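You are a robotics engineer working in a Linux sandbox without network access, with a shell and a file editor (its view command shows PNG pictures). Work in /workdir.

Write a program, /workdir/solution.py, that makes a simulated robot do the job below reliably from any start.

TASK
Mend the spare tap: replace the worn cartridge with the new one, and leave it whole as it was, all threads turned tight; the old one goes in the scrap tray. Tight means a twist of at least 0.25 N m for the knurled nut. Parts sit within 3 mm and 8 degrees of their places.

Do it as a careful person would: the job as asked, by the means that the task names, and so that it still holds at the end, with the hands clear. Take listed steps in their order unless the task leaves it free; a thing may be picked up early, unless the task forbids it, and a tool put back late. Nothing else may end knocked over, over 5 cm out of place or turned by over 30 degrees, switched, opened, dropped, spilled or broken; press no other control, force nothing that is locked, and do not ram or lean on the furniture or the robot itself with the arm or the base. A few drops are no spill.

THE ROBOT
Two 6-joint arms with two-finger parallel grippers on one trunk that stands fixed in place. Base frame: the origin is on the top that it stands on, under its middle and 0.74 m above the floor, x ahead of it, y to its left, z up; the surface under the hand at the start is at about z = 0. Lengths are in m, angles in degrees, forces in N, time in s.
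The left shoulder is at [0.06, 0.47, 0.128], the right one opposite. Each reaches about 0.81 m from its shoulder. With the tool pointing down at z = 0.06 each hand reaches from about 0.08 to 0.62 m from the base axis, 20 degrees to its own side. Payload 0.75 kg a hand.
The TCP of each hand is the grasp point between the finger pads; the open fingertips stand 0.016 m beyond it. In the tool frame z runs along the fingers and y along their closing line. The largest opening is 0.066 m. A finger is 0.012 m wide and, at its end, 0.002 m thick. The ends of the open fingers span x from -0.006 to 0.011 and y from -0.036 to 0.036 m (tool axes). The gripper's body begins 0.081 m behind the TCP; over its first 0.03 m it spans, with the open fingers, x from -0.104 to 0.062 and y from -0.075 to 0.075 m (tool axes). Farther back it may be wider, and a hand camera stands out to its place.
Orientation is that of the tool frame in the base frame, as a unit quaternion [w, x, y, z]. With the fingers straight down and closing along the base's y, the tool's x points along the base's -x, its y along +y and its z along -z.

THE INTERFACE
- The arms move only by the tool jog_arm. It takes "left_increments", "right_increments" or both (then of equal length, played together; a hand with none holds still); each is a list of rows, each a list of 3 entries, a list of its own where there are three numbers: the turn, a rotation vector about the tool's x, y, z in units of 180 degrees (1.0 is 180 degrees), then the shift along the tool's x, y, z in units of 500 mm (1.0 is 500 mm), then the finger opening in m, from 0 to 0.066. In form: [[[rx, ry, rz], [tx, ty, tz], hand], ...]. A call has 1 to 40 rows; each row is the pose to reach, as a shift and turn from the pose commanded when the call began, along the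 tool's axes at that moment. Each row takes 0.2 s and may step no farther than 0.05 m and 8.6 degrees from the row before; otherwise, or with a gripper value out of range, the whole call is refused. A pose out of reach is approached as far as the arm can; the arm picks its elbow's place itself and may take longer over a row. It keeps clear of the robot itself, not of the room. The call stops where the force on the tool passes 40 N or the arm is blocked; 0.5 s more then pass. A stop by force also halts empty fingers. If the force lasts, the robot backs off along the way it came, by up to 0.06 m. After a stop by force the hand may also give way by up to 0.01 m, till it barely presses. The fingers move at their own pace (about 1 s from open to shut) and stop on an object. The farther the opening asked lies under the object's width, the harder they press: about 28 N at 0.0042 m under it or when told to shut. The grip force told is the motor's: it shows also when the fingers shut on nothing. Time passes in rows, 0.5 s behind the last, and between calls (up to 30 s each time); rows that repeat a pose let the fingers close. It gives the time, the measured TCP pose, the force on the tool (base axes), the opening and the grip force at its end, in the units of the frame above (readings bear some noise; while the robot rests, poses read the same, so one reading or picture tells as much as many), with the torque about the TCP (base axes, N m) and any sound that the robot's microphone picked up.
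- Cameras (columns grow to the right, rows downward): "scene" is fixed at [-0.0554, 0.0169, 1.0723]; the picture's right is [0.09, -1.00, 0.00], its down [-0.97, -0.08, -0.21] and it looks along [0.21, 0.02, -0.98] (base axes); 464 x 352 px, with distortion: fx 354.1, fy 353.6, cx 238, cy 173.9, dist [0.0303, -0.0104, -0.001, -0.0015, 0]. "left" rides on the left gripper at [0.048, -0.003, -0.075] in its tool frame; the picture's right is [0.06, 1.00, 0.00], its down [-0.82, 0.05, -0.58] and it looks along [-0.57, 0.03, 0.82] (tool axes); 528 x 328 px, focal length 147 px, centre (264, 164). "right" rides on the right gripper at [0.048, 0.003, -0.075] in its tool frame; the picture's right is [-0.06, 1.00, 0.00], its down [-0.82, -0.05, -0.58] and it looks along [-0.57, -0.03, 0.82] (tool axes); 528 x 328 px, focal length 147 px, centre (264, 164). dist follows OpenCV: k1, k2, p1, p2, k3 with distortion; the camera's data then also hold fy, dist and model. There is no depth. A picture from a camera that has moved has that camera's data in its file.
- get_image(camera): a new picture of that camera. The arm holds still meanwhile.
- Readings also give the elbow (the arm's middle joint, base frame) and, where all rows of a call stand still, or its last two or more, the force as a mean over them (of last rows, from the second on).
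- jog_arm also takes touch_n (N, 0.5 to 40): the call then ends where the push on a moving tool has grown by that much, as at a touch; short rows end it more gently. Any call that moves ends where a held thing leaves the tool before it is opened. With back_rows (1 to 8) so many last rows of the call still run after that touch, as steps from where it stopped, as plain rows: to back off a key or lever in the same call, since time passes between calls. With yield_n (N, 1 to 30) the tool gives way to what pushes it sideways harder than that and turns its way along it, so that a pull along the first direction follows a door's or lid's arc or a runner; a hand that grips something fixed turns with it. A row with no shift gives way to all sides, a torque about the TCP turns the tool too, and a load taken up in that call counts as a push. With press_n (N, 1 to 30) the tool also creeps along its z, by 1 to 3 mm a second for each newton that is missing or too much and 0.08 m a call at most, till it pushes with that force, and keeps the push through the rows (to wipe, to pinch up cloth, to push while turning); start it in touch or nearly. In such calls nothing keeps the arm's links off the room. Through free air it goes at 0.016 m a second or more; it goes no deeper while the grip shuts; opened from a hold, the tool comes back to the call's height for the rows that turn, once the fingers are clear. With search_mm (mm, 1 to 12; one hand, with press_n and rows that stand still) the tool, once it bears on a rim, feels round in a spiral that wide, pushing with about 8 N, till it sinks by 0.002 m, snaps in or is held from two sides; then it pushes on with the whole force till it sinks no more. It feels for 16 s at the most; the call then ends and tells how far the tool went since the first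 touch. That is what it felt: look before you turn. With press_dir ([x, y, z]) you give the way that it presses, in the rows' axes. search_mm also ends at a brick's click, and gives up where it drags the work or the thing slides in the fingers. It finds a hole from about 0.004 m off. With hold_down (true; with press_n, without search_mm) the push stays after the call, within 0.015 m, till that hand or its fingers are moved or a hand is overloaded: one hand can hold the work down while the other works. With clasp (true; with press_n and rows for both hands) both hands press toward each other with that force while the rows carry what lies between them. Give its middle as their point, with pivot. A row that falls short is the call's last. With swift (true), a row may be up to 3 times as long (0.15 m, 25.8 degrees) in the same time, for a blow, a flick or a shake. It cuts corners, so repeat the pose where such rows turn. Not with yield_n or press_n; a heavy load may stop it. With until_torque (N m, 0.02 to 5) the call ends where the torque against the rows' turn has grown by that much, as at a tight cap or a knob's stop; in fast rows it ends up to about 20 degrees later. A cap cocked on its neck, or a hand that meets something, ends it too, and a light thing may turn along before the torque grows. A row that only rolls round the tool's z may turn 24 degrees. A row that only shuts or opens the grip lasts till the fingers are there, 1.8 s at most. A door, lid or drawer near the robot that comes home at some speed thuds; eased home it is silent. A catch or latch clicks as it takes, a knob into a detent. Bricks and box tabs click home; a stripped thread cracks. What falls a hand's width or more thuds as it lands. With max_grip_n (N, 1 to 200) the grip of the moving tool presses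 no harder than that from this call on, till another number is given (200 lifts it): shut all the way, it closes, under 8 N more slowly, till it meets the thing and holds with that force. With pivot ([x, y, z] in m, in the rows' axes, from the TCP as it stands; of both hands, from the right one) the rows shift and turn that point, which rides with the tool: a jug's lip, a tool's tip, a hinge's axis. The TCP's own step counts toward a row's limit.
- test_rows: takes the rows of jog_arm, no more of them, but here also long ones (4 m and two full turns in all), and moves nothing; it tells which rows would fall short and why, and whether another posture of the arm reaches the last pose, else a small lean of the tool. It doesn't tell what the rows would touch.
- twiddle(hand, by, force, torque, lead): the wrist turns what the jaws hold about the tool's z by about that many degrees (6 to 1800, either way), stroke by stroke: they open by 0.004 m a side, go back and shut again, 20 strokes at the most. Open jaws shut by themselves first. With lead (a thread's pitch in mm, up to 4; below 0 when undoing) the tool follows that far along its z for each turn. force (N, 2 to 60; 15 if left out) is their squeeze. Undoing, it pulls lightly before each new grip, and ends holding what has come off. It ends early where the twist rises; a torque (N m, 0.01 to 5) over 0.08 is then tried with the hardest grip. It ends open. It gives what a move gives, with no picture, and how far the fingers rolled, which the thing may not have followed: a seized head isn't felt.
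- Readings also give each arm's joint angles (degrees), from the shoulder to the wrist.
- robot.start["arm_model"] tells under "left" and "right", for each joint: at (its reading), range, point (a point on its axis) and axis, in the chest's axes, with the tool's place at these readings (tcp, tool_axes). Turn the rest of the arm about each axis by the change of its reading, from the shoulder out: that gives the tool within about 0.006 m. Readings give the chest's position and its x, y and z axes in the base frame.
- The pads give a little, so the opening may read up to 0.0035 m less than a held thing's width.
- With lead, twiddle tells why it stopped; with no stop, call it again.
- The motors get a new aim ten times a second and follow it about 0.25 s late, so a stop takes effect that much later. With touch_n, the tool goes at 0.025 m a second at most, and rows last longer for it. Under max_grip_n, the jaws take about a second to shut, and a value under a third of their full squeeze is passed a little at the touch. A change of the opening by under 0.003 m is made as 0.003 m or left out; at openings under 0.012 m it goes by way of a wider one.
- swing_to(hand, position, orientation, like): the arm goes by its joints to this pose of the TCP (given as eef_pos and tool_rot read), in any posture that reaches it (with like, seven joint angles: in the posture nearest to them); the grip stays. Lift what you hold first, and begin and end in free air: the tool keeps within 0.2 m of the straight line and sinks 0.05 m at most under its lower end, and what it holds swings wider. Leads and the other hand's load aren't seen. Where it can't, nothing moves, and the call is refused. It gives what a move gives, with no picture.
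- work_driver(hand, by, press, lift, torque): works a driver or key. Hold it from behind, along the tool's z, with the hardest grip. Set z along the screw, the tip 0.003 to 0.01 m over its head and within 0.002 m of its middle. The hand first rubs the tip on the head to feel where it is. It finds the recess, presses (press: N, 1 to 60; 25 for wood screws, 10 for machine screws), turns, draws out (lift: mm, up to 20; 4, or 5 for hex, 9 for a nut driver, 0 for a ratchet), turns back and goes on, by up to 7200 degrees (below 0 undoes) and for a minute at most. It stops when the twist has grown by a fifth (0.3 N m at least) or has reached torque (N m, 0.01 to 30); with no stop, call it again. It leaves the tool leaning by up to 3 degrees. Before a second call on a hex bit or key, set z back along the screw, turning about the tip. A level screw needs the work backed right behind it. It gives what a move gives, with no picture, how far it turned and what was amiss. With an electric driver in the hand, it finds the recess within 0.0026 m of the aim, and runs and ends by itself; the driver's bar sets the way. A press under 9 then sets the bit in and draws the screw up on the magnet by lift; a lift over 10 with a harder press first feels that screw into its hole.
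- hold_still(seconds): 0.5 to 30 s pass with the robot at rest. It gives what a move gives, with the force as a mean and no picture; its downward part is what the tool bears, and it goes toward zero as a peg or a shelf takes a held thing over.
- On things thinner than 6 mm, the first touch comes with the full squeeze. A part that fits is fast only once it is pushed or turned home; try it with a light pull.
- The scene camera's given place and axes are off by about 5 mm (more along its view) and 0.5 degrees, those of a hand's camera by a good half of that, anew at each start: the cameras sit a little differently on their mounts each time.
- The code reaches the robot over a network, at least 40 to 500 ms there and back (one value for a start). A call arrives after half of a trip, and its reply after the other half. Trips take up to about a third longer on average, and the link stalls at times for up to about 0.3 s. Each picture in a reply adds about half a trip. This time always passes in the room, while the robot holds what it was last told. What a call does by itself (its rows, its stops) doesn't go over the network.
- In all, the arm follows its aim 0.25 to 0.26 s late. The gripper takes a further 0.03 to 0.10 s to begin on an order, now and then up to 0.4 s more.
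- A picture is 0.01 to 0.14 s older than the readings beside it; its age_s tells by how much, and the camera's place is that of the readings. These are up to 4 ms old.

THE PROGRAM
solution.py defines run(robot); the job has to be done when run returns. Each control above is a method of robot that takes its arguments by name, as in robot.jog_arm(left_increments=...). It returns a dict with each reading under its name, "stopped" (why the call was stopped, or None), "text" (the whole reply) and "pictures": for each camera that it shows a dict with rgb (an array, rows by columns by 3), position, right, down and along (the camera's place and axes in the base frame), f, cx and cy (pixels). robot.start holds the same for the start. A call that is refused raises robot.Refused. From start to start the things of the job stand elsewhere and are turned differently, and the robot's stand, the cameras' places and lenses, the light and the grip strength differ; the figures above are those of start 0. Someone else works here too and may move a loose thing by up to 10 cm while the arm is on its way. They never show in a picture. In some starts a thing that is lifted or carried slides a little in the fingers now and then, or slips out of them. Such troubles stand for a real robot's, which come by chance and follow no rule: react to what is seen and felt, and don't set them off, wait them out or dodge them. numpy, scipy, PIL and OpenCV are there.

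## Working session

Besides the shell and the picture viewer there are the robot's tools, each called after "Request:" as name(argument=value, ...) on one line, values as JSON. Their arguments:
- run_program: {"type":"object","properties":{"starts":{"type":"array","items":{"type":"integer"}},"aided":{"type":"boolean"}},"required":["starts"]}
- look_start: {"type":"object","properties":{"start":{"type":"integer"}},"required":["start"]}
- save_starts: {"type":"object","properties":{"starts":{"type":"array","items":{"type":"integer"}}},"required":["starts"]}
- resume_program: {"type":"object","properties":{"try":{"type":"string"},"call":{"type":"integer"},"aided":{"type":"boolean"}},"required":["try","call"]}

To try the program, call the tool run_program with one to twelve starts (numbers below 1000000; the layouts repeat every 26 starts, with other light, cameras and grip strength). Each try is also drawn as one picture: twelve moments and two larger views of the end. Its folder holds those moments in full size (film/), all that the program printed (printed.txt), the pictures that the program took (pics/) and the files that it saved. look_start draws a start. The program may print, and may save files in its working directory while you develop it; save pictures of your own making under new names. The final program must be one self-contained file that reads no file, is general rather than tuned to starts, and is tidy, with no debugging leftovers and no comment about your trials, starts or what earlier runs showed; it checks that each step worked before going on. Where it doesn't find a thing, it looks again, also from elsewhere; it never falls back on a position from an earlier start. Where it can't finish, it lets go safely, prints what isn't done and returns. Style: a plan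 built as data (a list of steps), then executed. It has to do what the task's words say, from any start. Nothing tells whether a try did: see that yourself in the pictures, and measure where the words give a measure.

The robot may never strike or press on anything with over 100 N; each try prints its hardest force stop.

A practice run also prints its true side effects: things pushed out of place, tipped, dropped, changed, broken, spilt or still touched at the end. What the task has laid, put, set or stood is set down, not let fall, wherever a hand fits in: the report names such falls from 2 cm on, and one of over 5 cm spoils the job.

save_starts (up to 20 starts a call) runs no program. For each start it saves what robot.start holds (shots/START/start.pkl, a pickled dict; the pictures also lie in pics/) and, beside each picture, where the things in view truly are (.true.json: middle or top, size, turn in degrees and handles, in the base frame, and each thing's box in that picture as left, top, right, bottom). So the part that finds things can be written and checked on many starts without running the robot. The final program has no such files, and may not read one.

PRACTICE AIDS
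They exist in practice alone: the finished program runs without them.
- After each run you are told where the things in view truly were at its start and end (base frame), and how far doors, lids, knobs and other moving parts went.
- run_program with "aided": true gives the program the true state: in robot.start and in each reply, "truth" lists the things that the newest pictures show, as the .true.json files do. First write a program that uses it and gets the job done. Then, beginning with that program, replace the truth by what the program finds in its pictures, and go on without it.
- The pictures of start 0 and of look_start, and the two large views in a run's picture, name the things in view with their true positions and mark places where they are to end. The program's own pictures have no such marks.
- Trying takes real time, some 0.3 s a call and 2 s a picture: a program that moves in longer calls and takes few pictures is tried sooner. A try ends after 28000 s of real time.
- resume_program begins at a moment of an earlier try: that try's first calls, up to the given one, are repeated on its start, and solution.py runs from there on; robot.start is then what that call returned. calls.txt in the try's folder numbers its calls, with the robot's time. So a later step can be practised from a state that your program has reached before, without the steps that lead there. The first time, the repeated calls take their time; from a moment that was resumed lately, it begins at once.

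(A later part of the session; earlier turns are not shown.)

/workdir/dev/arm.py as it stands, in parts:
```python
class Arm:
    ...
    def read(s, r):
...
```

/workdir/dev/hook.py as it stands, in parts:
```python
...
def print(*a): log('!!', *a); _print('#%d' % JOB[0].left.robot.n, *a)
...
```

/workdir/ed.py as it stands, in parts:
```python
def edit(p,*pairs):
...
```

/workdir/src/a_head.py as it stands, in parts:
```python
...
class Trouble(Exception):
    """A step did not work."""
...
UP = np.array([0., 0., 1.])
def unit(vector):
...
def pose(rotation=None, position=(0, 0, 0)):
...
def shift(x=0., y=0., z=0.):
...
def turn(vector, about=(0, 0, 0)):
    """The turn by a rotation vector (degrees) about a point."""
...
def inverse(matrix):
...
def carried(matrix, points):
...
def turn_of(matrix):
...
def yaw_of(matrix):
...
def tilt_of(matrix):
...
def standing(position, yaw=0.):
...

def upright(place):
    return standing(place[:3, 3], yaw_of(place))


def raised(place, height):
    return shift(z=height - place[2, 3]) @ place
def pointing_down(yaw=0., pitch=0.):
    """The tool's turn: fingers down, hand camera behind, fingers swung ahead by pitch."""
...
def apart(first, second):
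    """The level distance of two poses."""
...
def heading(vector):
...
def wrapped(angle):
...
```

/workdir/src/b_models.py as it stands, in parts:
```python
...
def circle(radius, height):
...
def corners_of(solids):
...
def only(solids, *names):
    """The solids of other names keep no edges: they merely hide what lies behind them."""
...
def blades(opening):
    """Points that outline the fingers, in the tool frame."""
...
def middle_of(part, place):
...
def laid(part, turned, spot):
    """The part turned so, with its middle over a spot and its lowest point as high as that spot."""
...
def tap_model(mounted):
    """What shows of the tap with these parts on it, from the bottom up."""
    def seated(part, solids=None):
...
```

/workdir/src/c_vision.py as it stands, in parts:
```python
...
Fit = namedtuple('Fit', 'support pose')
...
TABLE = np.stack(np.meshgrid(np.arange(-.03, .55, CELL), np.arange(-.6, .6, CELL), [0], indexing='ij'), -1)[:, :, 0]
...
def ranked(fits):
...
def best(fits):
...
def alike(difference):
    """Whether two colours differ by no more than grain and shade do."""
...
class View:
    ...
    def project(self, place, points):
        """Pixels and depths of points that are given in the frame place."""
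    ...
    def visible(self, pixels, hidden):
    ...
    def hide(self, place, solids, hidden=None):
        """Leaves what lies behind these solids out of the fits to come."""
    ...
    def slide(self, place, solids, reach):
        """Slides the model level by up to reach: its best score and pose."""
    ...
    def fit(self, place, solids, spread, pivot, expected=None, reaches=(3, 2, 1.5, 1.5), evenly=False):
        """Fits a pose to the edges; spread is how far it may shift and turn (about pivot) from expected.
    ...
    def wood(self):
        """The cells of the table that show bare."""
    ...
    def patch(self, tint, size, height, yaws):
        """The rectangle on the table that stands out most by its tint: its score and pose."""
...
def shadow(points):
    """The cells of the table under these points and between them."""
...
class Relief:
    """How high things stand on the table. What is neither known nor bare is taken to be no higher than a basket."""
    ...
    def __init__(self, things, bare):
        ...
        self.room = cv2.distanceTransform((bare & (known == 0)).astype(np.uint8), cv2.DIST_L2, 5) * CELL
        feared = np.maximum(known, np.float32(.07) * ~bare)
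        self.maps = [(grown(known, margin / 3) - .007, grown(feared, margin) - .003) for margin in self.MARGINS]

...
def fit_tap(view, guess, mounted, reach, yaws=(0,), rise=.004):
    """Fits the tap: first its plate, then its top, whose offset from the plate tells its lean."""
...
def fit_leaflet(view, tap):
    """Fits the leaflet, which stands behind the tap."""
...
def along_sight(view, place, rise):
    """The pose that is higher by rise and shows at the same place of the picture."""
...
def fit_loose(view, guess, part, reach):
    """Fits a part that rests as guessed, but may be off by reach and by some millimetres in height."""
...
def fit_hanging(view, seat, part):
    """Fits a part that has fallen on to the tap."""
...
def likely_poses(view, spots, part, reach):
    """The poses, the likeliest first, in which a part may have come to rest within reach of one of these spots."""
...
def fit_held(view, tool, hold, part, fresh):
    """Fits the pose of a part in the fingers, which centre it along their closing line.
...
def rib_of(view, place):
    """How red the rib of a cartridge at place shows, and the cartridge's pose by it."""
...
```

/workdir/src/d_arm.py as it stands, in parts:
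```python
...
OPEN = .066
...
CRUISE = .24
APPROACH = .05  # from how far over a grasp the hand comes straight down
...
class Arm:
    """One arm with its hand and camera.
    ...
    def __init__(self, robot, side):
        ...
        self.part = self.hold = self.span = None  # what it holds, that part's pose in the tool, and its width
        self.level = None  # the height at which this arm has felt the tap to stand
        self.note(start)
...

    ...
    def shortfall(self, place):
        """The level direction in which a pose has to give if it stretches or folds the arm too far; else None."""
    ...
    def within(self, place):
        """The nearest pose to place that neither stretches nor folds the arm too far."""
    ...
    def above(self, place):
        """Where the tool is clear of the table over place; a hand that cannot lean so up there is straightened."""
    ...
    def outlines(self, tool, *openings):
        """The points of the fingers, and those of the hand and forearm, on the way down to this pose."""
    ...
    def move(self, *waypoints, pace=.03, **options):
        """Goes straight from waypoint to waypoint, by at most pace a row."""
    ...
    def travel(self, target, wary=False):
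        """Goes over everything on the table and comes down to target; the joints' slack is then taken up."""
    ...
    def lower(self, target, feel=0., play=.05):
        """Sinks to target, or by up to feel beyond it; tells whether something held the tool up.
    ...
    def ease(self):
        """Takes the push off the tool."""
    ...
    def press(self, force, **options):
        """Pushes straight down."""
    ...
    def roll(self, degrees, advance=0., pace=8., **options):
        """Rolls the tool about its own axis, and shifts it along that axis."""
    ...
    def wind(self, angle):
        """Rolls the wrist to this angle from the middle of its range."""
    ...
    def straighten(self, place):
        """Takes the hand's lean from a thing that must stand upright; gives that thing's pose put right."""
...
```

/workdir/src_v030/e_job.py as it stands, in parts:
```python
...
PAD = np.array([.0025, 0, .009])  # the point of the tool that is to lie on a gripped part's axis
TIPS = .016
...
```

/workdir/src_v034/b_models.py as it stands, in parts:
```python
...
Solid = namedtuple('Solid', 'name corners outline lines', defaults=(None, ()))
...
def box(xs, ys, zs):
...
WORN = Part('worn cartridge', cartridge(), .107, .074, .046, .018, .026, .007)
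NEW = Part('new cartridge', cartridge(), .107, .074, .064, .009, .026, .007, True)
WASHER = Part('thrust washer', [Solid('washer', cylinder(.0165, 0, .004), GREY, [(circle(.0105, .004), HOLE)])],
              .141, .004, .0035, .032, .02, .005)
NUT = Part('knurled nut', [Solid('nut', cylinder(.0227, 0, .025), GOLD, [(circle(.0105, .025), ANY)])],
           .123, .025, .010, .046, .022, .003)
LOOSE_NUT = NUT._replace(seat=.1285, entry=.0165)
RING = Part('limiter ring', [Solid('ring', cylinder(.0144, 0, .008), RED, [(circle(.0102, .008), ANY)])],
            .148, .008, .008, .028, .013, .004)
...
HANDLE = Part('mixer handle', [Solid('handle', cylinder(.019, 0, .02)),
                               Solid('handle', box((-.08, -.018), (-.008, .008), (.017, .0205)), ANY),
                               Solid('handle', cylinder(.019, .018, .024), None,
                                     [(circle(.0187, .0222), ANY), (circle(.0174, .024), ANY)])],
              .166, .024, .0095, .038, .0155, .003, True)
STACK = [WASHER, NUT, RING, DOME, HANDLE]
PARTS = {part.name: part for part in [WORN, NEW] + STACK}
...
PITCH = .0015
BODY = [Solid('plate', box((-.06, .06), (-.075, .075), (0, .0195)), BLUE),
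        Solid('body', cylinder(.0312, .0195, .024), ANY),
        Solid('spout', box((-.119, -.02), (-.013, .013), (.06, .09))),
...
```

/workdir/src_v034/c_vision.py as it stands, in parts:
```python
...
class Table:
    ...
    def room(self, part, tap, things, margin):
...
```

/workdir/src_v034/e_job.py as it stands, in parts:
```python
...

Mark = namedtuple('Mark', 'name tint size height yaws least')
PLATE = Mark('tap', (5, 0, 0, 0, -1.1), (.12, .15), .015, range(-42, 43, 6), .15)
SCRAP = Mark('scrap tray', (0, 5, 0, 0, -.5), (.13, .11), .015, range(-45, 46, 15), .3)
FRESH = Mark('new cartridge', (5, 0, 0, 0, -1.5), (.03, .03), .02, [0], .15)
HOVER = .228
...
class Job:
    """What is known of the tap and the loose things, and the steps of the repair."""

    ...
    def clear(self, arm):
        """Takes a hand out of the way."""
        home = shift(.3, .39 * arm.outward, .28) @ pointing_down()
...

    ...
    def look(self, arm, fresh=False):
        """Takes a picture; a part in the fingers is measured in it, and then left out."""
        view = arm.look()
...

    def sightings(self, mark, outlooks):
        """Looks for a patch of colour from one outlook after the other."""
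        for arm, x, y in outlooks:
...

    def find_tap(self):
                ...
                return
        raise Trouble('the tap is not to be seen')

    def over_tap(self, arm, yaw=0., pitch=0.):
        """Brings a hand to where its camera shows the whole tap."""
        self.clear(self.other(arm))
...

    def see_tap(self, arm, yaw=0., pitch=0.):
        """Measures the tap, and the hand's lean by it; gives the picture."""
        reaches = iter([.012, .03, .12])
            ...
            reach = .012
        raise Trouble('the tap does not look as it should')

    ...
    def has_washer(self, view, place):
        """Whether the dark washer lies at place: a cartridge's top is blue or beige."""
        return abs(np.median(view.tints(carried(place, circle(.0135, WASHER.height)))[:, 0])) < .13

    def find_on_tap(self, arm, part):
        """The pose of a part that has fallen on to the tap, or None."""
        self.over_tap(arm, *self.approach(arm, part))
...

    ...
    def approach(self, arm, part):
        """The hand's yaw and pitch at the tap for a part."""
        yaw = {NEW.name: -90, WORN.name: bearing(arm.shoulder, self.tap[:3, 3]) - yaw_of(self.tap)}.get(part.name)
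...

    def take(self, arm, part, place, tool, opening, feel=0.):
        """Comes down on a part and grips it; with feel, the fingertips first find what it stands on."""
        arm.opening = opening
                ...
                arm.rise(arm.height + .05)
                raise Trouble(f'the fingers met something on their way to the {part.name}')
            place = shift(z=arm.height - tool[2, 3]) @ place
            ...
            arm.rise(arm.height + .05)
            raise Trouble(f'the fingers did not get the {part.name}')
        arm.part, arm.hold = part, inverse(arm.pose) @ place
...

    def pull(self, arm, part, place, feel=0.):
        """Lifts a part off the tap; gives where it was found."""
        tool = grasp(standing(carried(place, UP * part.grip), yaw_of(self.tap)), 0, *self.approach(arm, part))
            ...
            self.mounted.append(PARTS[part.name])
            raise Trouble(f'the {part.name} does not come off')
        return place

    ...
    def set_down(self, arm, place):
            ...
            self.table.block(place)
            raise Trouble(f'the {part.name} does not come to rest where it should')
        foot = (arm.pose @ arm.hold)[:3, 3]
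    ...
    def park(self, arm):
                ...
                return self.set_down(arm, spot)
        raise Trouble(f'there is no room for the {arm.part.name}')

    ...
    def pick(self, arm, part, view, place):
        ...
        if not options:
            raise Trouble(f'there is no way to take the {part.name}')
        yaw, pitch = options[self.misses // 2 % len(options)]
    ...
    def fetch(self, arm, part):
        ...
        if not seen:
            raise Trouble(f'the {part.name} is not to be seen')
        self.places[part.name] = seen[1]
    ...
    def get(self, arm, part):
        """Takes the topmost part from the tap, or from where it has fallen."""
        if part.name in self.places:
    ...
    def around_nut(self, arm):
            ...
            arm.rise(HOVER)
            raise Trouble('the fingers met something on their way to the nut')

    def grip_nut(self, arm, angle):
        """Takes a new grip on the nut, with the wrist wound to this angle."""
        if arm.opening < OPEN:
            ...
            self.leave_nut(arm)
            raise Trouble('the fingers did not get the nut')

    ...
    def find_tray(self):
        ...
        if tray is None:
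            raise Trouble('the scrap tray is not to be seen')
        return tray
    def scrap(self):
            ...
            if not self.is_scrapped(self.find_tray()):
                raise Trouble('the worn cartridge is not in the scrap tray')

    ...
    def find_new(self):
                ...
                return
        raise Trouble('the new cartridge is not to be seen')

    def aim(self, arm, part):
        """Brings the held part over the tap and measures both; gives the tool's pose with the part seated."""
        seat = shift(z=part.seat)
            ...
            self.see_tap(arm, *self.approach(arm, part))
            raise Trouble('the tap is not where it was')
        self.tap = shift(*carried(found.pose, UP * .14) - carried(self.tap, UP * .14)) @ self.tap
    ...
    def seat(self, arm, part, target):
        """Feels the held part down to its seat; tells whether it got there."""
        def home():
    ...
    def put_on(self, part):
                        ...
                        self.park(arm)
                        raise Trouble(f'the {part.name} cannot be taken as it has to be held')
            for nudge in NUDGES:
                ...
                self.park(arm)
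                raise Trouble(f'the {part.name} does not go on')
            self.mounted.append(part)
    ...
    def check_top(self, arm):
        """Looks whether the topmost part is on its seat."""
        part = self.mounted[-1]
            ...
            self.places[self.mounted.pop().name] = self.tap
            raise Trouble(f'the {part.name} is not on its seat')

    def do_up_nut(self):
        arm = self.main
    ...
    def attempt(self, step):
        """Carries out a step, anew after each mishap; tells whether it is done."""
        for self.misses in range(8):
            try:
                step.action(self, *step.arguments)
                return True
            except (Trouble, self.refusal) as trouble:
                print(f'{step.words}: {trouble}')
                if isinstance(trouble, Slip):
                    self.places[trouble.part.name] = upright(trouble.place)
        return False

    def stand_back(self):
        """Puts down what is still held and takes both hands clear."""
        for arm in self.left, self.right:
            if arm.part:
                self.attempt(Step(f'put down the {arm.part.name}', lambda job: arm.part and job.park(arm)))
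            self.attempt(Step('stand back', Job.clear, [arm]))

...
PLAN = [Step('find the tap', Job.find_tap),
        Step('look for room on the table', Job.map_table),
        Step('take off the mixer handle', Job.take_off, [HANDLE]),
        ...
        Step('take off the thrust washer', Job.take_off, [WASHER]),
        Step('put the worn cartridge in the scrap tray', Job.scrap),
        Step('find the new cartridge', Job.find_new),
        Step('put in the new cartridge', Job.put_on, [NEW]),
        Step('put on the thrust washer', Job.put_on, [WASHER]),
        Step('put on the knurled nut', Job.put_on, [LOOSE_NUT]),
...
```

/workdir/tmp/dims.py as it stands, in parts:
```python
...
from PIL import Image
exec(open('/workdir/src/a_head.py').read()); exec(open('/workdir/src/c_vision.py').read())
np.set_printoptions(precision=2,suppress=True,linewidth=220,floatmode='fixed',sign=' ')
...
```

```bash
cd /workdir; cp src/e_job.py tmp/e_job_old.py; rm src/e_job.py
cat > src/e_grasps.py <<'E'

# ---------------------------------------------------------------- grasps
# The fingers' closing line stays level. A hand that leans one way to take a part and the other way to set
# it down gives it a quarter turn: so a part that has fallen over is stood up again.

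READY, UPRIGHT, ON_SIDE, OVERTURNED = range(4)  # how far a grasp gets a part; ready: held as it is needed
PITCHES = 0, -20, 20, -35, 40, 50
PITCH_RANGE = -35, 55  # beyond these the hand would meet the table

Grasp = namedtuple('Grasp', 'stage yaw pitch')
Righting = namedtuple('Righting', 'stage pitch lacking')


def holding(point, yaw=0., pitch=0.):
    """The tool's pose with its pads on a point."""
    return shift(*point) @ pointing_down(yaw, pitch) @ shift(*-PAD)


def opening_for(width):
    return min(width + .02, OPEN)


def is_lying(place):
    return 45 < tilt_of(place) < 155


def is_low(part, place):
    """Whether a part is taken with the fingertips on the ground."""
    return part.height < .05 and tilt_of(place) < 45


def grip_for(part, grasp):
    return part.grip if grasp.stage == READY else part.waist


def tool_for(part, place, grasp):
    """The tool's pose for a grasp. Its yaw counts from a lying part's axis, or from a lever or rib."""
    facing = heading(place[:3, 2]) if is_lying(place) else heading(place[:3, 0]) * part.keyed
    if is_low(part, place):
        point = middle_of(part, place) + UP * (TIPS - PAD[2] - part.height / 2)
    else:
        point = carried(place, UP * grip_for(part, grasp).height)
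    return holding(point, facing + grasp.yaw, grasp.pitch)


def righting(part, hold):
    """How a held part is best set down: how it then rests, the hand's pitch, and how far it has to tip by itself."""
    tilt = math.degrees(math.atan2(-hold[0, 2], -hold[2, 2]))
    ways = []
    for stage, goal in (UPRIGHT, 0), (ON_SIDE, 90), (ON_SIDE, -90), (OVERTURNED, 180):
        wanted = wrapped(tilt - goal)
        pitch = np.clip(wanted, *PITCH_RANGE)
        if abs(wanted - pitch) < (42 if part is HANDLE and stage == UPRIGHT else 21):
            ways.append(Righting(stage, pitch, wanted - pitch))
    return min(ways, key=lambda way: (way.stage * (part is not WORN), abs(way.pitch + way.lacking)))


def grasps(part, place, usual):
    """The grasps for a resting part, each with its cost; usual is the yaw and pitch that it needs at the tap."""
    tilt = tilt_of(place)
    yaws = (0, 180) if is_lying(place) else range(-180, 180, 15)
    if part is HANDLE and not is_lying(place):
        yaws = (90, -90) if tilt > 90 else (0, 30, -30, 150, -150, 180)
    options = []
    for yaw in yaws:
        for pitch in {*PITCHES, usual[1]}:
            hold = inverse(tool_for(part, place, Grasp(UPRIGHT, yaw, pitch))) @ place
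            stage, _, lacking = righting(part, hold)
            if part is HANDLE and tilt > 45 and hold[2, 2] < -.2:  # a finger would come down on the lever
                continue
            if part is WORN or tilt < 10 and pitch == usual[1] and (yaw == usual[0] or not part.keyed):
                stage = READY
            options.append((50 * stage + abs(lacking) + abs(pitch) / 3 + abs(yaw) / 15, Grasp(stage, yaw, pitch)))
    return sorted(options)


def placings(part, hold):
    """The ways to set a held part on the origin: its pose as it leaves the fingers, and at rest."""
    stage, pitch, lacking = righting(part, hold)
    turned = pose(hold[:3, :3])
    first = -heading((pointing_down(0, pitch) @ turned)[:3, 0]) if stage == UPRIGHT and part.keyed else 0
    for yaw in sorted(range(-180, 180, 30), key=abs):
        yield [laid(part, pointing_down(first + yaw, lean) @ turned, np.zeros(3)) for lean in (pitch, pitch + lacking)]

E
cat > src/f_job.py <<'E'

# ---------------------------------------------------------------- the job

Mark = namedtuple('Mark', 'name tint size height yaws least')
PLATE = Mark('tap', (5, 0, 0, 0, -1.1), (.12, .15), .015, range(-42, 43, 6), .15)
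SCRAP = Mark('scrap tray', (0, 5, 0, 0, -.5), (.13, .11), .015, range(-45, 46, 15), .3)
FRESH = Mark('new cartridge', (5, 0, 0, 0, -1.5), (.03, .03), .02, [0], .15)
Sight = namedtuple('Sight', 'arm view relief fits')
HOVER = .228
LIKELY, SURE, CERTAIN = .25, .4, .52  # shares of a model's edges that are found in the picture
TIGHT = .46  # N m: the twist asked for, the wrist's own friction and a margin
STROKE = 300
THREAD = 900  # a nut that stops after less of a turn is not down on the cartridge
NUDGES = [(0, 0), (.0015, 0), (-.0015, 0), (0, .0015), (0, -.0015)]
OUTLOOKS = [(x, y, pitch) for x, pitch in ((.33, 0), (.24, -20)) for y in (-.33, -.11, .11, .33)]
TILES = TABLE[20:170:17, 30:380:17].reshape(-1, 3)


class Job:
    """What is known of the tap and the loose things, and the steps of the repair."""

    def __init__(self, robot):
        self.left, self.right = Arm(robot, 'left'), Arm(robot, 'right')
        self.refusal = robot.Refused
        self.main = self.right  # the arm that works on the tap
        self.eye = None  # the arm that has last measured it
        self.mounted = [WORN] + STACK
        self.tap = self.leaflet = None
        self.bare = np.zeros(TABLE.shape[:2], bool)
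        self.places = {}  # the last known pose of each loose part
        self.axes = {}  # which way up a part was left, unless it has fallen
        self.failures = []  # the tool's poses in the grasps that have failed since the last good one
        self.turned = 0

    # -------------------------------------------- the room

    @property
    def holder(self):
        return next((arm for arm in (self.left, self.right) if arm.part), None)

    def other(self, arm):
        return self.left if arm is self.right else self.right

    def nearer(self, place):
        return self.left if place[1, 3] > 0 else self.right

    def clear(self, arm):
        """Takes a hand out of the way."""
        home = shift(.3, .39 * arm.outward, .28) @ pointing_down()
        if np.linalg.norm((home - arm.pose)[:3, 3]) > .03:
            arm.travel(home)

    def things(self, but=None):
        """The poses and solids of all that is known to stand on the table."""
        loose = [(place, PARTS[name].solids) for name, place in self.places.items() if not but or name != but.name]
        return [(np.eye(4), TRUNK), (self.tap, tap_model(self.mounted)), (self.leaflet, LEAFLET)] + loose

    def floor(self, point, doubt=0.):
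        """The heights that the ground may have round a point: the table's, or that of the tap's plate."""
        plate = BODY[0].corners.max(0)
        outside = (abs(carried(inverse(self.tap), point)[:2]) - plate[:2]).max()
        return [.002] * int(outside >= -doubt) + [plate[2]] * int(outside < doubt)

    def failed_at(self, place):
        return [tool for tool in self.failures if apart(tool, place) < .035]

    def stretch(self, arm, yaw=None):
        """The hand's yaw against the tap, and how far it has to swing its fingers ahead to reach over it."""
        yaw = heading(self.tap[:3, 3] - arm.shoulder) - yaw_of(self.tap) if yaw is None else yaw
        for pitch in range(0, 55, 5):
            if arm.shortfall(raised(self.tap @ pointing_down(yaw, pitch), CRUISE + .01)) is None:
                return yaw, pitch
        raise Trouble(f'the tap is out of the {arm.side} arm\'s reach')

    def approach(self, arm, part):
        """The hand's yaw and pitch at the tap for a part."""
        return self.stretch(arm, -90) if part is NEW else self.stretch(arm) if part is WORN else (0, 0)

    # -------------------------------------------- looking at the tap and the table

    def look(self, arm, fresh=False):
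        """Takes a picture; a part in the fingers is measured in it, and then left out."""
        view = arm.look()
        if arm.part:
            found = fit_held(view, arm.pose, arm.hold, arm.part, fresh)
            if found.support > LIKELY:
                arm.hold = found.pose
            view.hide(arm.pose @ arm.hold, arm.part.solids)
        return view

    def look_from(self, arm, x, y, z, pitch=0.):
        self.clear(self.other(arm))
        arm.travel(arm.within(shift(x, y, z) @ pointing_down(0, pitch)))
        return self.look(arm)

    def sightings(self, mark, outlooks):
        """Looks for a patch of colour from one outlook after the other."""
        for arm, x, y in outlooks:
            view = self.look_from(arm, x, y, .27, -8)
            if mark is not PLATE:
                view.hide(self.tap, [Solid('plate', box((-.08, .08), (-.095, .095), (0, .02)))] + BODY[1:])
            found = view.patch(mark.tint, mark.size, mark.height, mark.yaws)
            if found.support > mark.least:
                yield found.pose

    def find_tap(self):
        outlooks = [(self.right, .28, -.12), (self.left, .28, .12), (self.right, .2, -.22), (self.left, .36, .16)]
        for guess in self.sightings(PLATE, outlooks):
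            arm = self.nearer(guess)
            view = self.look_from(arm, *guess[:2, 3], .25)
            found = fit_tap(view, guess, self.mounted, .05, np.arange(-48, 49, 6) - yaw_of(guess))
            if found.support > SURE:
                self.tap = arm.straighten(found.pose)
                self.main = self.nearer(self.tap)
                return
        raise Trouble('the tap is not to be seen')

    def over_tap(self, arm, yaw=0., pitch=0.):
        """Brings a hand to where its camera shows the whole tap."""
        self.clear(self.other(arm))
        hover = arm.within(raised(self.tap @ turn(UP * yaw) @ shift(-.004 * pitch) @ pointing_down(0, pitch), HOVER))
        change = inverse(hover) @ arm.pose
        if np.linalg.norm(change[:3, 3]) > .008 or np.linalg.norm(turn_of(change)) > 2:
            arm.travel(hover)

    def see_tap(self, arm, yaw=0., pitch=0.):
        """Measures the tap, and the hand's lean by it; gives the picture."""
        reaches = iter([.012, .03, .12])
        reach = next(reaches)
        for _ in range(6):
            self.over_tap(arm, yaw, pitch)
            view = self.look(arm)
            guess, rise = (self.tap, .004) if arm.level is None else (raised(self.tap, arm.level), .0002)
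            leans = (-5, 0, 5) if arm.leaning else (0,)
            found = best(fit_tap(view, turn((x, y, 0), arm.pose[:3, 3]) @ guess, self.mounted, reach,
                                 range(-30, 31, 6) if reach > .1 else (0,), rise) for x in leans for y in leans)
            if found.support < CERTAIN:
                reach = next(reaches, reach)
                continue
            before, self.tap = self.tap, arm.straighten(found.pose)
            view.camera, self.eye = arm.pose @ arm.mount, arm
            if abs(self.tap[1, 3]) > .04:
                self.main = self.nearer(self.tap)
            if apart(before, self.tap) < .012 and not arm.leaning:
                return view
            reach = .012
        raise Trouble('the tap does not look as it should')

    def find_leaflet(self):
        for ahead, pitch in (.02, 25), (.05, 15), (-.02, 35):
            view = self.look_from(self.main, self.tap[0, 3] + ahead, self.tap[1, 3], .26, pitch)
            view.hide(self.tap, tap_model(self.mounted))
            support, self.leaflet = fit_leaflet(view, self.tap)
            if support > SURE:
                return
        raise Trouble('the leaflet is not to be seen')

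    def map_table(self, arm=None, outlooks=((.24, .25, -8), (.35, .29, 0))):
        arm = arm or self.main
        for x, y, pitch in outlooks:
            view = self.look_from(arm, x, y * arm.outward, .28, pitch)
            view.hide(self.tap, tap_model(self.mounted))
            self.bare |= view.wood()

    def find_tray(self):
        arm = self.right
        for tray in self.sightings(SCRAP, [(arm, .21, -.24), (arm, .28, -.3), (arm, .26, -.14)]):
            return tray
        raise Trouble('the scrap tray is not to be seen')

    def find_new(self):
        arm = self.left
        for guess in self.sightings(FRESH, [(arm, .22, .2), (arm, .2, .12), (arm, .24, .3)]):
            if sight := self.find_loose(arm, NEW, guess):
                self.places[NEW.name] = sight.fits[0].pose
                return
        raise Trouble('the new cartridge is not to be seen')

    # -------------------------------------------- looking for a part

    def leave_out(self, view, part):
        """Leaves all known things but this part out of a picture; gives their relief as the picture places them."""
        things = []
        for place, solids in self.things(part):
            found = view.slide(place, solids, .015)
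            things.append((found.pose if found.support > SURE else place, solids))
        for place, solids in things:
            view.hide(place, [solid for solid in solids if solid.name != 'plate'])
        return Relief(things, self.bare | view.wood())

    def look_closely(self, arm, point, yaw=None):
        """Takes a picture of a point of the ground from as near as the hand gets; the tap is to hide nothing of it."""
        self.clear(self.other(arm))
        relief = Relief(self.things(), self.bare)
        to_tap, outward = self.tap[:3, 3] - point, heading(point - arm.shoulder)
        if yaw is None:
            yaw = heading(to_tap) if np.linalg.norm(to_tap) < .12 else 0
        tools = [shift(*point) @ pointing_down(*angles) @ shift(z=-distance) for distance in (.12, .15, .18, .21)
                 for angles in ((yaw, 0), (yaw, 20), (outward, 20), (outward, 40), (outward, -20))]
        free = (tool for tool in tools if arm.reaches(tool) and not relief.tightness(*arm.outlines(tool, OPEN)))
        arm.opening = OPEN
        arm.travel(next(free, arm.above(tools[0])))
        return arm.look()

    def find_loose(self, arm, part, guess):
        """Looks whether a part is near a place, and how it may rest there; gives None if it is not."""
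        middle = middle_of(part, guess)
        spots = [np.array([*middle[:2], height]) for height in self.floor(middle, .02)]
        view = self.look_closely(arm, spots[0])
        relief = self.leave_out(view, part)
        axis = self.axes.get(part.name)
        fits = ranked(Fit(support - .2 * (axis is not None and place[:3, 2] @ axis < .7), place)
                      for support, place in likely_poses(view, spots, part, .03))
        return Sight(arm, view, relief, fits[:5]) if fits[0].support > SURE else None

    def candidates(self, arm, part):
        """The places where a part seems to be, seen from over its last place and then from ever farther round it."""
        last = self.places[part.name][:2, 3]
        doubtful = []
        for x, y, pitch in sorted(OUTLOOKS + [(*last, 0)], key=lambda outlook: math.dist(outlook[:2], last)):
            view = self.look_from(arm if y * arm.outward > -.08 else self.other(arm), x, y, CRUISE, pitch)
            self.leave_out(view, part)
            tiles = TILES[view.visible(view.project(np.eye(4), TILES)[0], np.zeros_like(view.hidden))]
            spots = [tile + UP * height for tile in tiles for height in self.floor(tile, .03)
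                     if abs(tile[1] - y) < .22 and tile[0] < x + .16]
            fits = likely_poses(view, spots, part, .027)[:5]
            yield from (place for support, place in fits if support > CERTAIN)
            doubtful += [fit for fit in fits if LIKELY < fit.support <= CERTAIN]
        yield from (place for _, place in ranked(doubtful)[:8])

    def has_washer(self, view, place):
        """Whether the dark washer lies at place: a cartridge's top is blue or beige."""
        return abs(np.median(view.tints(carried(place, circle(.0135, WASHER.height)))[:, 0])) < .13

    def find_on_tap(self, arm, part):
        """The pose of a part that has fallen on to the tap, or None."""
        if len(self.failed_at(self.tap)) > 2:
            return None
        self.over_tap(arm, *self.approach(arm, part))
        view = arm.look()
        found = fit_hanging(view, self.tap @ shift(z=part.seat), part)
        there = found.support > CERTAIN and (part is not WASHER or self.has_washer(view, found.pose))
        return found.pose if there else None

    def find_rib(self, sight):
        """The pose of the standing new cartridge by its rib, which is looked for from several sides; or None."""
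        view, place = sight.view, sight.fits[0].pose
        for yaw in -30, -120, 60, None:
            rib = rib_of(view, place)
            if rib.support > .1:
                return rib.pose
            if yaw is not None:
                view = self.look_closely(sight.arm, place[:3, 3], yaw)
                place = fit_loose(view, place, NEW, .012).pose
        return None

    # -------------------------------------------- taking

    def take(self, arm, part, place, tool, grip, feel=0.):
        """Comes down on a part and grips it; with feel, the fingertips first find what it stands on."""
        self.failures.append(tool)
        if arm.lower(tool, feel):
            if arm.height > tool[2, 3] + .005 + feel / 3:
                arm.rise(arm.height + .05)
                raise Trouble(f'the fingers met something on their way to the {part.name}')
            place = shift(z=arm.height - tool[2, 3]) @ place
            arm.ease()
        opening = arm.opening
        arm.grip(0.)
        if abs(arm.width - grip.width + .001) > .003:
            arm.grip(max(opening_for(arm.width), opening))
            arm.rise(arm.height + .05)
            raise Trouble(f'the fingers did not get the {part.name}')
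        arm.part, arm.hold, arm.span = part, inverse(arm.pose) @ place, arm.width
        arm.hold[1, 3] -= carried(arm.hold, UP * grip.height)[1]
        self.places.pop(part.name, None)
        self.failures.clear()
        self.look(arm, True)
        return place

    def pull(self, arm, part, place, feel=0.):
        """Lifts a part off the tap; gives where it was found."""
        yaw, pitch = self.approach(arm, part)
        tool = holding(carried(place, UP * part.grip.height), yaw_of(self.tap) + yaw, pitch)
        arm.opening = .037 if feel else opening_for(part.grip.width)
        if apart(tool, arm.pose) > .015:
            arm.travel(raised(tool, max(HOVER, tool[2, 3] + .03)))
        place = self.take(arm, part, place, tool, part.grip, feel)
        arm.ready = part is WORN or tilt_of(place) < 8 and not (part.keyed and place[2, 3] > part.seat + .01)
        if self.mounted and self.mounted[-1].name == part.name:
            self.mounted.pop()
        if not arm.rise(HOVER + .01, part.entry):
            arm.lower(tool, .005)
            self.release(arm)
            self.mounted.append(PARTS[part.name])
            raise Trouble(f'the {part.name} does not come off')
        return place

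    def feasible(self, arm, part, place, relief, stage=OVERTURNED):
        """The grasps up to this stage that an arm can make: the cost of each, how tight it is, and the tool's pose."""
        for cost, grasp in grasps(part, place, self.approach(arm, part) if part is NEW else (0, 0)):
            tool, width = tool_for(part, place, grasp), grip_for(part, grasp).width
            if grasp.stage <= stage and arm.reaches(tool) and arm.reaches(shift(z=APPROACH) @ tool):
                tightness = relief.tightness(*arm.outlines(tool, width, opening_for(width)))
                if tightness < len(Relief.MARGINS):
                    yield cost, tightness, grasp, tool

    def choose(self, sight, part, place, least):
        """The best grasp from the least stage on, and how tight it is. The fingers want even ground to come down on."""
        arm, view = sight.arm, copy.deepcopy(sight.view)
        view.hide(place, part.solids)
        lowest = carried(place, corners_of(part.solids))[:, 2].min()
        half = part.waist.width / 2
        landing = box(np.linspace(-.012, .012, 7), np.outer([-1, 1], half + np.arange(.004, .026, .003)).flat, [0])
        around = view.tints(np.vstack([circle(half + gap, lowest) for gap in (.008, .016, .024)])
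                            + middle_of(part, place) * [1, 1, 0])
        options = []
        for cost, tightness, grasp, tool in self.feasible(arm, part, place, sight.relief):
            tints = view.tints(carried(standing([*carried(tool, PAD)[:2], lowest], heading(tool[:3, 1]) + 90), landing))
            clutter = np.sum(~alike(tints - np.median(around, 0))) / len(landing) if len(around) else 0
            failed = sum(np.linalg.norm(turn_of(inverse(tool) @ other)) < 25 for other in self.failed_at(tool))
            cost += (0, 12, 60, 150)[tightness] + 400 * max(clutter - .06, 0) * (tool[2, 3] < lowest + .045) + 40 * failed
            if grasp.stage >= least:
                options.append((cost, grasp, tightness))
        if not options:
            self.failures.append(place)
            raise Trouble(f'there is no way to take the {part.name}')
        return min(options)[1:]

    def pick(self, sight, part):
        """Takes a loose part. A second look, from over the grasp, settles how it rests."""
        arm = sight.arm
        self.axes.pop(part.name, None)
        for looks in 1, 2, 3:
            place, least = sight.fits[0].pose, READY
            self.places[part.name] = place
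            if part is NEW and tilt_of(place) < 10:
                rib = self.find_rib(sight)
                place, least = (place, UPRIGHT) if rib is None else (rib, READY)
            grasp, tightness = self.choose(sight, part, place, least)
            tool, grip = tool_for(part, place, grasp), grip_for(part, grasp)
            arm.opening = opening_for(grip.width)
            top = carried(place, corners_of(part.solids))[:, 2].max()
            arm.travel(raised(tool, top + .044), tightness > 0)
            view = arm.look()
            relief = self.leave_out(view, part)
            again = [fit_loose(view, fit.pose, part, .01) for fit in sight.fits]
            fits = [Fit((looks * old.support + new.support) / (looks + 1), new.pose) for old, new in zip(sight.fits, again)]
            sight = Sight(arm, view, relief, ranked(fits))
            if sight.fits[0] is fits[0]:
                break
        if sight.fits[0] is not fits[0] or again[0].support < SURE:
            self.failures += [tool] * 2
            raise Trouble(f'the {part.name} is not as it seemed')
        yaw = yaw_of(place if part is NEW else fits[0].pose) if part.keyed else grasp.yaw
        place = self.grounded(view, part, fits[0].pose, yaw) if tilt_of(place) < 10 else fits[0].pose
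        self.take(arm, part, place, tool_for(part, place, grasp), grip, .02 * is_low(part, place))
        arm.ready = grasp.stage == READY
        arm.move(shift(z=APPROACH) @ arm.pose, pace=.012)

    def grounded(self, view, part, place, yaw):
        """The pose of a standing part; the ground tells the height of a low one better than a picture does."""
        rise = min((height - place[2, 3] for height in self.floor(place[:3, 3], .01)), key=abs)
        if is_low(part, place) and abs(rise) < .012:
            place = along_sight(view, place, rise)
        return standing(place[:3, 3], yaw)

    def search(self, arm, part, guesses):
        """Looks closely at these places in turn, with the other hand where only that could take a part."""
        relief, seen = Relief(self.things(part), self.bare), []
        for guess in guesses:
            if len(self.failed_at(guess)) < 4 and all(apart(guess, place) > .025 for place in seen):
                seen.append(guess)
                hand = next((hand for hand in (arm, self.other(arm)) if any(self.feasible(hand, part, guess, relief))), arm)
                if hand.leaning:
                    self.see_tap(hand, *self.stretch(hand))
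                if sight := self.find_loose(hand, part, guess):
                    return sight
        return None

    def fetch(self, arm, part):
        """Takes a loose part in some way, wherever it has got to."""
        last = self.places[part.name]
        middle = middle_of(part, last)
        below = laid(part, pose(last[:3, :3]), np.array([*middle[:2], self.floor(middle)[0]]))
        sight = apart(last, self.tap) > .04 and self.search(arm, part, [below])
        if not sight and (place := self.find_on_tap(arm, part)) is not None:
            self.pull(arm, part, place)
        elif sight := sight or self.search(arm, part, self.candidates(arm, part)):
            self.pick(sight, part)
        else:
            self.failures.clear()
            raise Trouble(f'the {part.name} is not to be seen')

    def obtain(self, arm, part):
        """Gets a loose part into this hand as it is needed; till then it is set down and taken anew."""
        for _ in range(8):
            if arm.part and arm.ready:
                return
            if self.holder:
                self.park(arm)
            if arm.leaning or arm is not self.eye:
                self.see_tap(arm, *self.approach(arm, part))
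            self.fetch(arm, part)
        raise Trouble(f'the {part.name} cannot be taken as it has to be held')

    # -------------------------------------------- setting down

    def release(self, arm, height=HOVER):
        arm.ease()
        part, arm.part = arm.part, None
        top = carried(arm.pose @ arm.hold, corners_of(part.solids))[:, 2].max()
        arm.grip(opening_for(arm.span + .001))
        if part is HANDLE and tilt_of(arm.pose @ arm.hold) > 20:  # a finger is beside or under the lever
            arm.move(arm.pose @ shift(z=-.04), pace=.004)
        arm.rise(max(height, arm.height + .02), top + TIPS - arm.height)

    def set_down(self, arm, place, rest):
        """Sets the held part at place, by touch; there it is to tip into the pose rest."""
        part, target = arm.part, place @ inverse(arm.hold)
        arm.travel(shift(z=APPROACH) @ target)
        self.look(arm)
        target = raised(target, max((place @ inverse(arm.hold))[2, 3], TIPS))
        if not arm.lower(target, .02) or arm.height > target[2, 3] + .012:
            arm.rise(arm.height + APPROACH, 0)
            self.bare &= np.linalg.norm((TABLE - place[:3, 3])[..., :2], axis=-1) > .025
            raise Trouble(f'the {part.name} does not come to rest where it should')
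        self.places[part.name] = shift(*(arm.pose @ arm.hold - place)[:2, 3]) @ rest
        self.axes[part.name] = rest[:3, 2]
        self.release(arm, max(arm.height + APPROACH, part.height + .04))

    def can_set(self, arm, place, relief, tightness):
        tool = place @ inverse(arm.hold)
        return (arm.reaches(tool) and arm.reaches(shift(z=APPROACH) @ tool)
                and relief.tightness(*arm.outlines(tool, opening_for(arm.span))) <= tightness)

    def parking(self, arm, taker):
        """Where to set the held part, near the tap, so that taker can take it and get it further; or None."""
        part, relief = arm.part, Relief(self.things(), self.bare)
        stage = righting(part, arm.hold).stage - (taker is arm)
        out, offset = np.linalg.norm((TABLE - arm.shoulder)[..., :2], axis=-1), TABLE - self.tap[:3, 3]
        away = np.linalg.norm(offset, axis=-1)
        handy = (out > .25) & (out < (.5 if taker is arm else .6)) & (TABLE[..., 0] < .46) & (abs(TABLE[..., 1]) < .43)
        handy &= (away > .135) & (relief.room > max(part.waist.width, .03) / 2) & (np.indices(away.shape) % 2 == 0).all(0)
        spots = TABLE[handy][np.argsort((away + 2 * np.clip(-.03 - offset[..., 0], 0, None))[handy])]
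        for tightness, gap in enumerate((.008, .004, 0)):
            for place, rest in placings(part, arm.hold):
                tips = carried(place @ inverse(arm.hold), blades(opening_for(arm.span)))
                outline = np.vstack([carried(rest, corners_of(part.solids)), tips[tips[:, 2] < .04]])
                for spot in spots:
                    there = shift(*spot)
                    if (relief.room[shadow(outline + spot) > 0].min() > gap and self.can_set(arm, there @ place, relief, tightness)
                            and any(way[1] <= tightness for way in self.feasible(taker, part, there @ rest, relief, stage))):
                        return there @ place, there @ rest
        return None

    def park(self, taker):
        """Sets what is held on a free spot of the table."""
        arm = self.holder
        for outlooks in (), ((.24, .25, -8), (.35, .29, 0)), ((.3, .15, 0), (.3, .4, 0)):
            self.map_table(arm, outlooks)
            if placing := self.parking(arm, taker):
                return self.set_down(arm, *placing)
        raise Trouble(f'there is no room for the {arm.part.name}')

    # -------------------------------------------- taking apart

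    def get(self, arm, part):
        """Takes the topmost part from the tap, or from where it has fallen."""
        if part.name in self.places:
            self.fetch(arm, part)
        elif not self.holder:
            self.see_tap(arm, *self.approach(arm, part))
            seat = self.mounted[-1].seat
            place = self.pull(arm, part, self.tap @ shift(z=seat), .006 if part is RING else 0.)
            if part is RING:
                arm.level = place[2, 3] - seat

    def take_off(self, part):
        if self.mounted[-1] is NUT is part:
            self.undo_nut()
        self.get(self.main, part)
        self.park(self.main)

    def around_nut(self, arm):
        self.see_tap(arm)
        arm.opening = OPEN
        if arm.lower(self.tap @ shift(z=NUT.seat + .013 + PAD[2]) @ pointing_down()):
            arm.rise(HOVER)
            raise Trouble('the fingers met something on their way to the nut')

    def grip_nut(self, arm, angle):
        """Takes a new grip on the nut, with the wrist wound to this angle."""
        if arm.opening < OPEN:
            arm.grip(OPEN)
        arm.wind(angle)
        arm.grip(0.)
        if abs(arm.width - NUT.grip.width) > .003:
            self.leave_nut(arm)
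            raise Trouble('the fingers did not get the nut')

    def leave_nut(self, arm):
        arm.grip(OPEN)
        arm.wind(0)
        arm.rise(HOVER)

    def undo_nut(self):
        arm = self.main
        self.around_nut(arm)
        for _ in range(5):
            self.grip_nut(arm, STROKE / 2)
            arm.roll(-STROKE, -PITCH * STROKE / 360)
        self.leave_nut(arm)
        self.mounted[-1], self.turned = LOOSE_NUT, 0

    def scrap(self):
        arm = self.right
        tray = self.find_tray()
        self.get(arm, WORN)
        self.obtain(arm, WORN)
        relief, outward = Relief(self.things(), self.bare), unit((tray[:3, 3] - arm.shoulder) * [1, 1, 0])
        ways = [shift(*tray[:2, 3] + outward[:2] * further, .004) @ turn(UP * heading(outward)) @ place
                for place, _ in placings(WORN, arm.hold) for further in (0, .012, .024)]
        place = min(ways, key=lambda way: sum(not self.can_set(arm, way, relief, tightness) for tightness in range(3)))
        self.set_down(arm, place, place)
        tray, sight = self.find_tray(), self.find_loose(arm, WORN, self.places[WORN.name])
        if not sight or np.linalg.norm((middle_of(WORN, sight.fits[0].pose) - tray[:3, 3])[:2]) > .045:
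            raise Trouble('the worn cartridge is not in the scrap tray')
        self.places[WORN.name] = sight.fits[0].pose

    # -------------------------------------------- rebuilding

    def aim(self, arm, part):
        """Brings the held part over the tap and measures both; gives the tool's pose with the part seated."""
        seat = shift(z=part.seat)
        arm.travel(raised(self.tap @ seat @ inverse(arm.hold), CRUISE if part is NEW else HOVER))
        view, model = self.look(arm), tap_model(self.mounted)
        spread = [.003, .003, .001 if arm.level is None else .0001, .5, .5, 1]
        found = view.fit(view.slide(self.tap, model, .006).pose, model, spread, carried(self.tap, UP * .14))
        if found.support < SURE:
            self.see_tap(arm, *self.approach(arm, part))
            raise Trouble('the tap is not where it was')
        self.tap = shift(*carried(found.pose, UP * .14) - carried(self.tap, UP * .14)) @ self.tap
        return self.tap @ seat @ inverse(arm.hold)

    def seat(self, arm, part, target):
        """Feels the held part down to its seat; tells whether it got there."""
        def home():
            return arm.height < target[2, 3] + part.slack

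        if not arm.lower(shift(z=part.entry) @ target):
            arm.lower(target, .007, .002)
        if not home() and part in (NEW, LOOSE_NUT, HANDLE) and arm.height < target[2, 3] + part.entry + .008:
            arm.press(8., search_mm=4)
            for yaw in (4, -8, 12, -16, 8) if part.keyed else ():
                if not home():
                    arm.ease()
                    arm.move(turn(UP * yaw, (arm.pose @ arm.hold)[:3, 3]) @ arm.pose)
                    arm.lower(target, .007, 0.)
        return home() and apart(arm.pose, target) < .007

    def put_on(self, part):
        arm = self.left if part is NEW else self.main
        if self.mounted[-1:] != [part]:
            self.obtain(arm, part)
            for nudge in NUDGES:
                if self.seat(arm, part, self.aim(arm, part) @ shift(*nudge)):
                    break
                arm.rise(HOVER, part.entry / 2)
            else:
                self.park(arm)
                del self.axes[part.name]
                raise Trouble(f'the {part.name} does not go on')
            self.mounted.append(part)
            self.release(arm)
        self.check_top(arm)

    def check_top(self, arm):
        """Looks whether the topmost part is on its seat."""
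        part = self.mounted[-1]
        try:
            view = self.see_tap(arm, *self.approach(arm, part))
            model = only(tap_model(self.mounted), part.solids[0].name)
            found = view.fit(self.tap, model, [.0007, .0007, .0007, .1, .1, 3], carried(self.tap, UP * .15), reaches=(2, 1.5))
            there = self.has_washer(view, self.tap @ shift(z=part.seat)) if part is WASHER else found.support > .45
        except Trouble:
            there = False
        if not there:
            self.places[self.mounted.pop().name] = self.tap
            raise Trouble(f'the {part.name} is not on its seat')

E
python3 - <<'E'
old=open('/workdir/tmp/e_job_old.py').read()
tail=old[old.index('    def do_up_nut'):]
open('/workdir/src/f_job.py','a').write(tail)
from ed import *
edit('f_job.py',
("""        for self.misses in range(8):
            try:
                step.action(self, *step.arguments)
                return True
            except (Trouble, self.refusal) as trouble:
                print(f'{step.words}: {trouble}')
                if isinstance(trouble, Slip):
                    self.places[trouble.part.name] = upright(trouble.place)
""","""        for _ in range(12):
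            try:
                step.action(self, *step.arguments)
                return True
            except (Trouble, self.refusal, ValueError, IndexError) as trouble:
                print(f'{step.words}: {trouble}')
                if isinstance(trouble, Slip):
                    self.places[trouble.part.name] = trouble.place
                    self.axes.pop(trouble.part.name, None)
"""),
("""        for arm in self.left, self.right:
            if arm.part:
                self.attempt(Step(f'put down the {arm.part.name}', lambda job: arm.part and job.park(arm)))
""","""        self.attempt(Step('put down what is held', lambda job: job.holder and job.park(job.holder)))
        for arm in self.left, self.right:
"""),
("        Step('look for room on the table'","        Step('find the leaflet', Job.find_leaflet),\n        Step('look for room on the table'"),
("""        Step('put the worn cartridge in the scrap tray', Job.scrap),
        Step('find the new cartridge', Job.find_new),
""","""        Step('find the new cartridge', Job.find_new),
        Step('put the worn cartridge in the scrap tray', Job.scrap),
"""))
edit('d_arm.py',("        self.level = None  #","        self.ready = False  # whether that part is held as it is needed\n        self.level = None  #"))
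edit('c_vision.py',("np.float32(.07) * ~bare","np.float32(.08) * ~bare"))
edit('a_head.py',('''def upright(place):
    return standing(place[:3, 3], yaw_of(place))


''',''))
E
cat src/*.py > tmp/all.py; python3 -m pyflakes tmp/all.py 2>/dev/null || python3 -m py_compile tmp/all.py; wc -l tmp/all.py; grep -n upright tmp/all.py
```

```text
1606 tmp/all.py
79:    """The rotation vector that would stand a pose upright."""
831:        """Takes the hand's lean from a thing that must stand upright; gives that thing's pose put right."""
```

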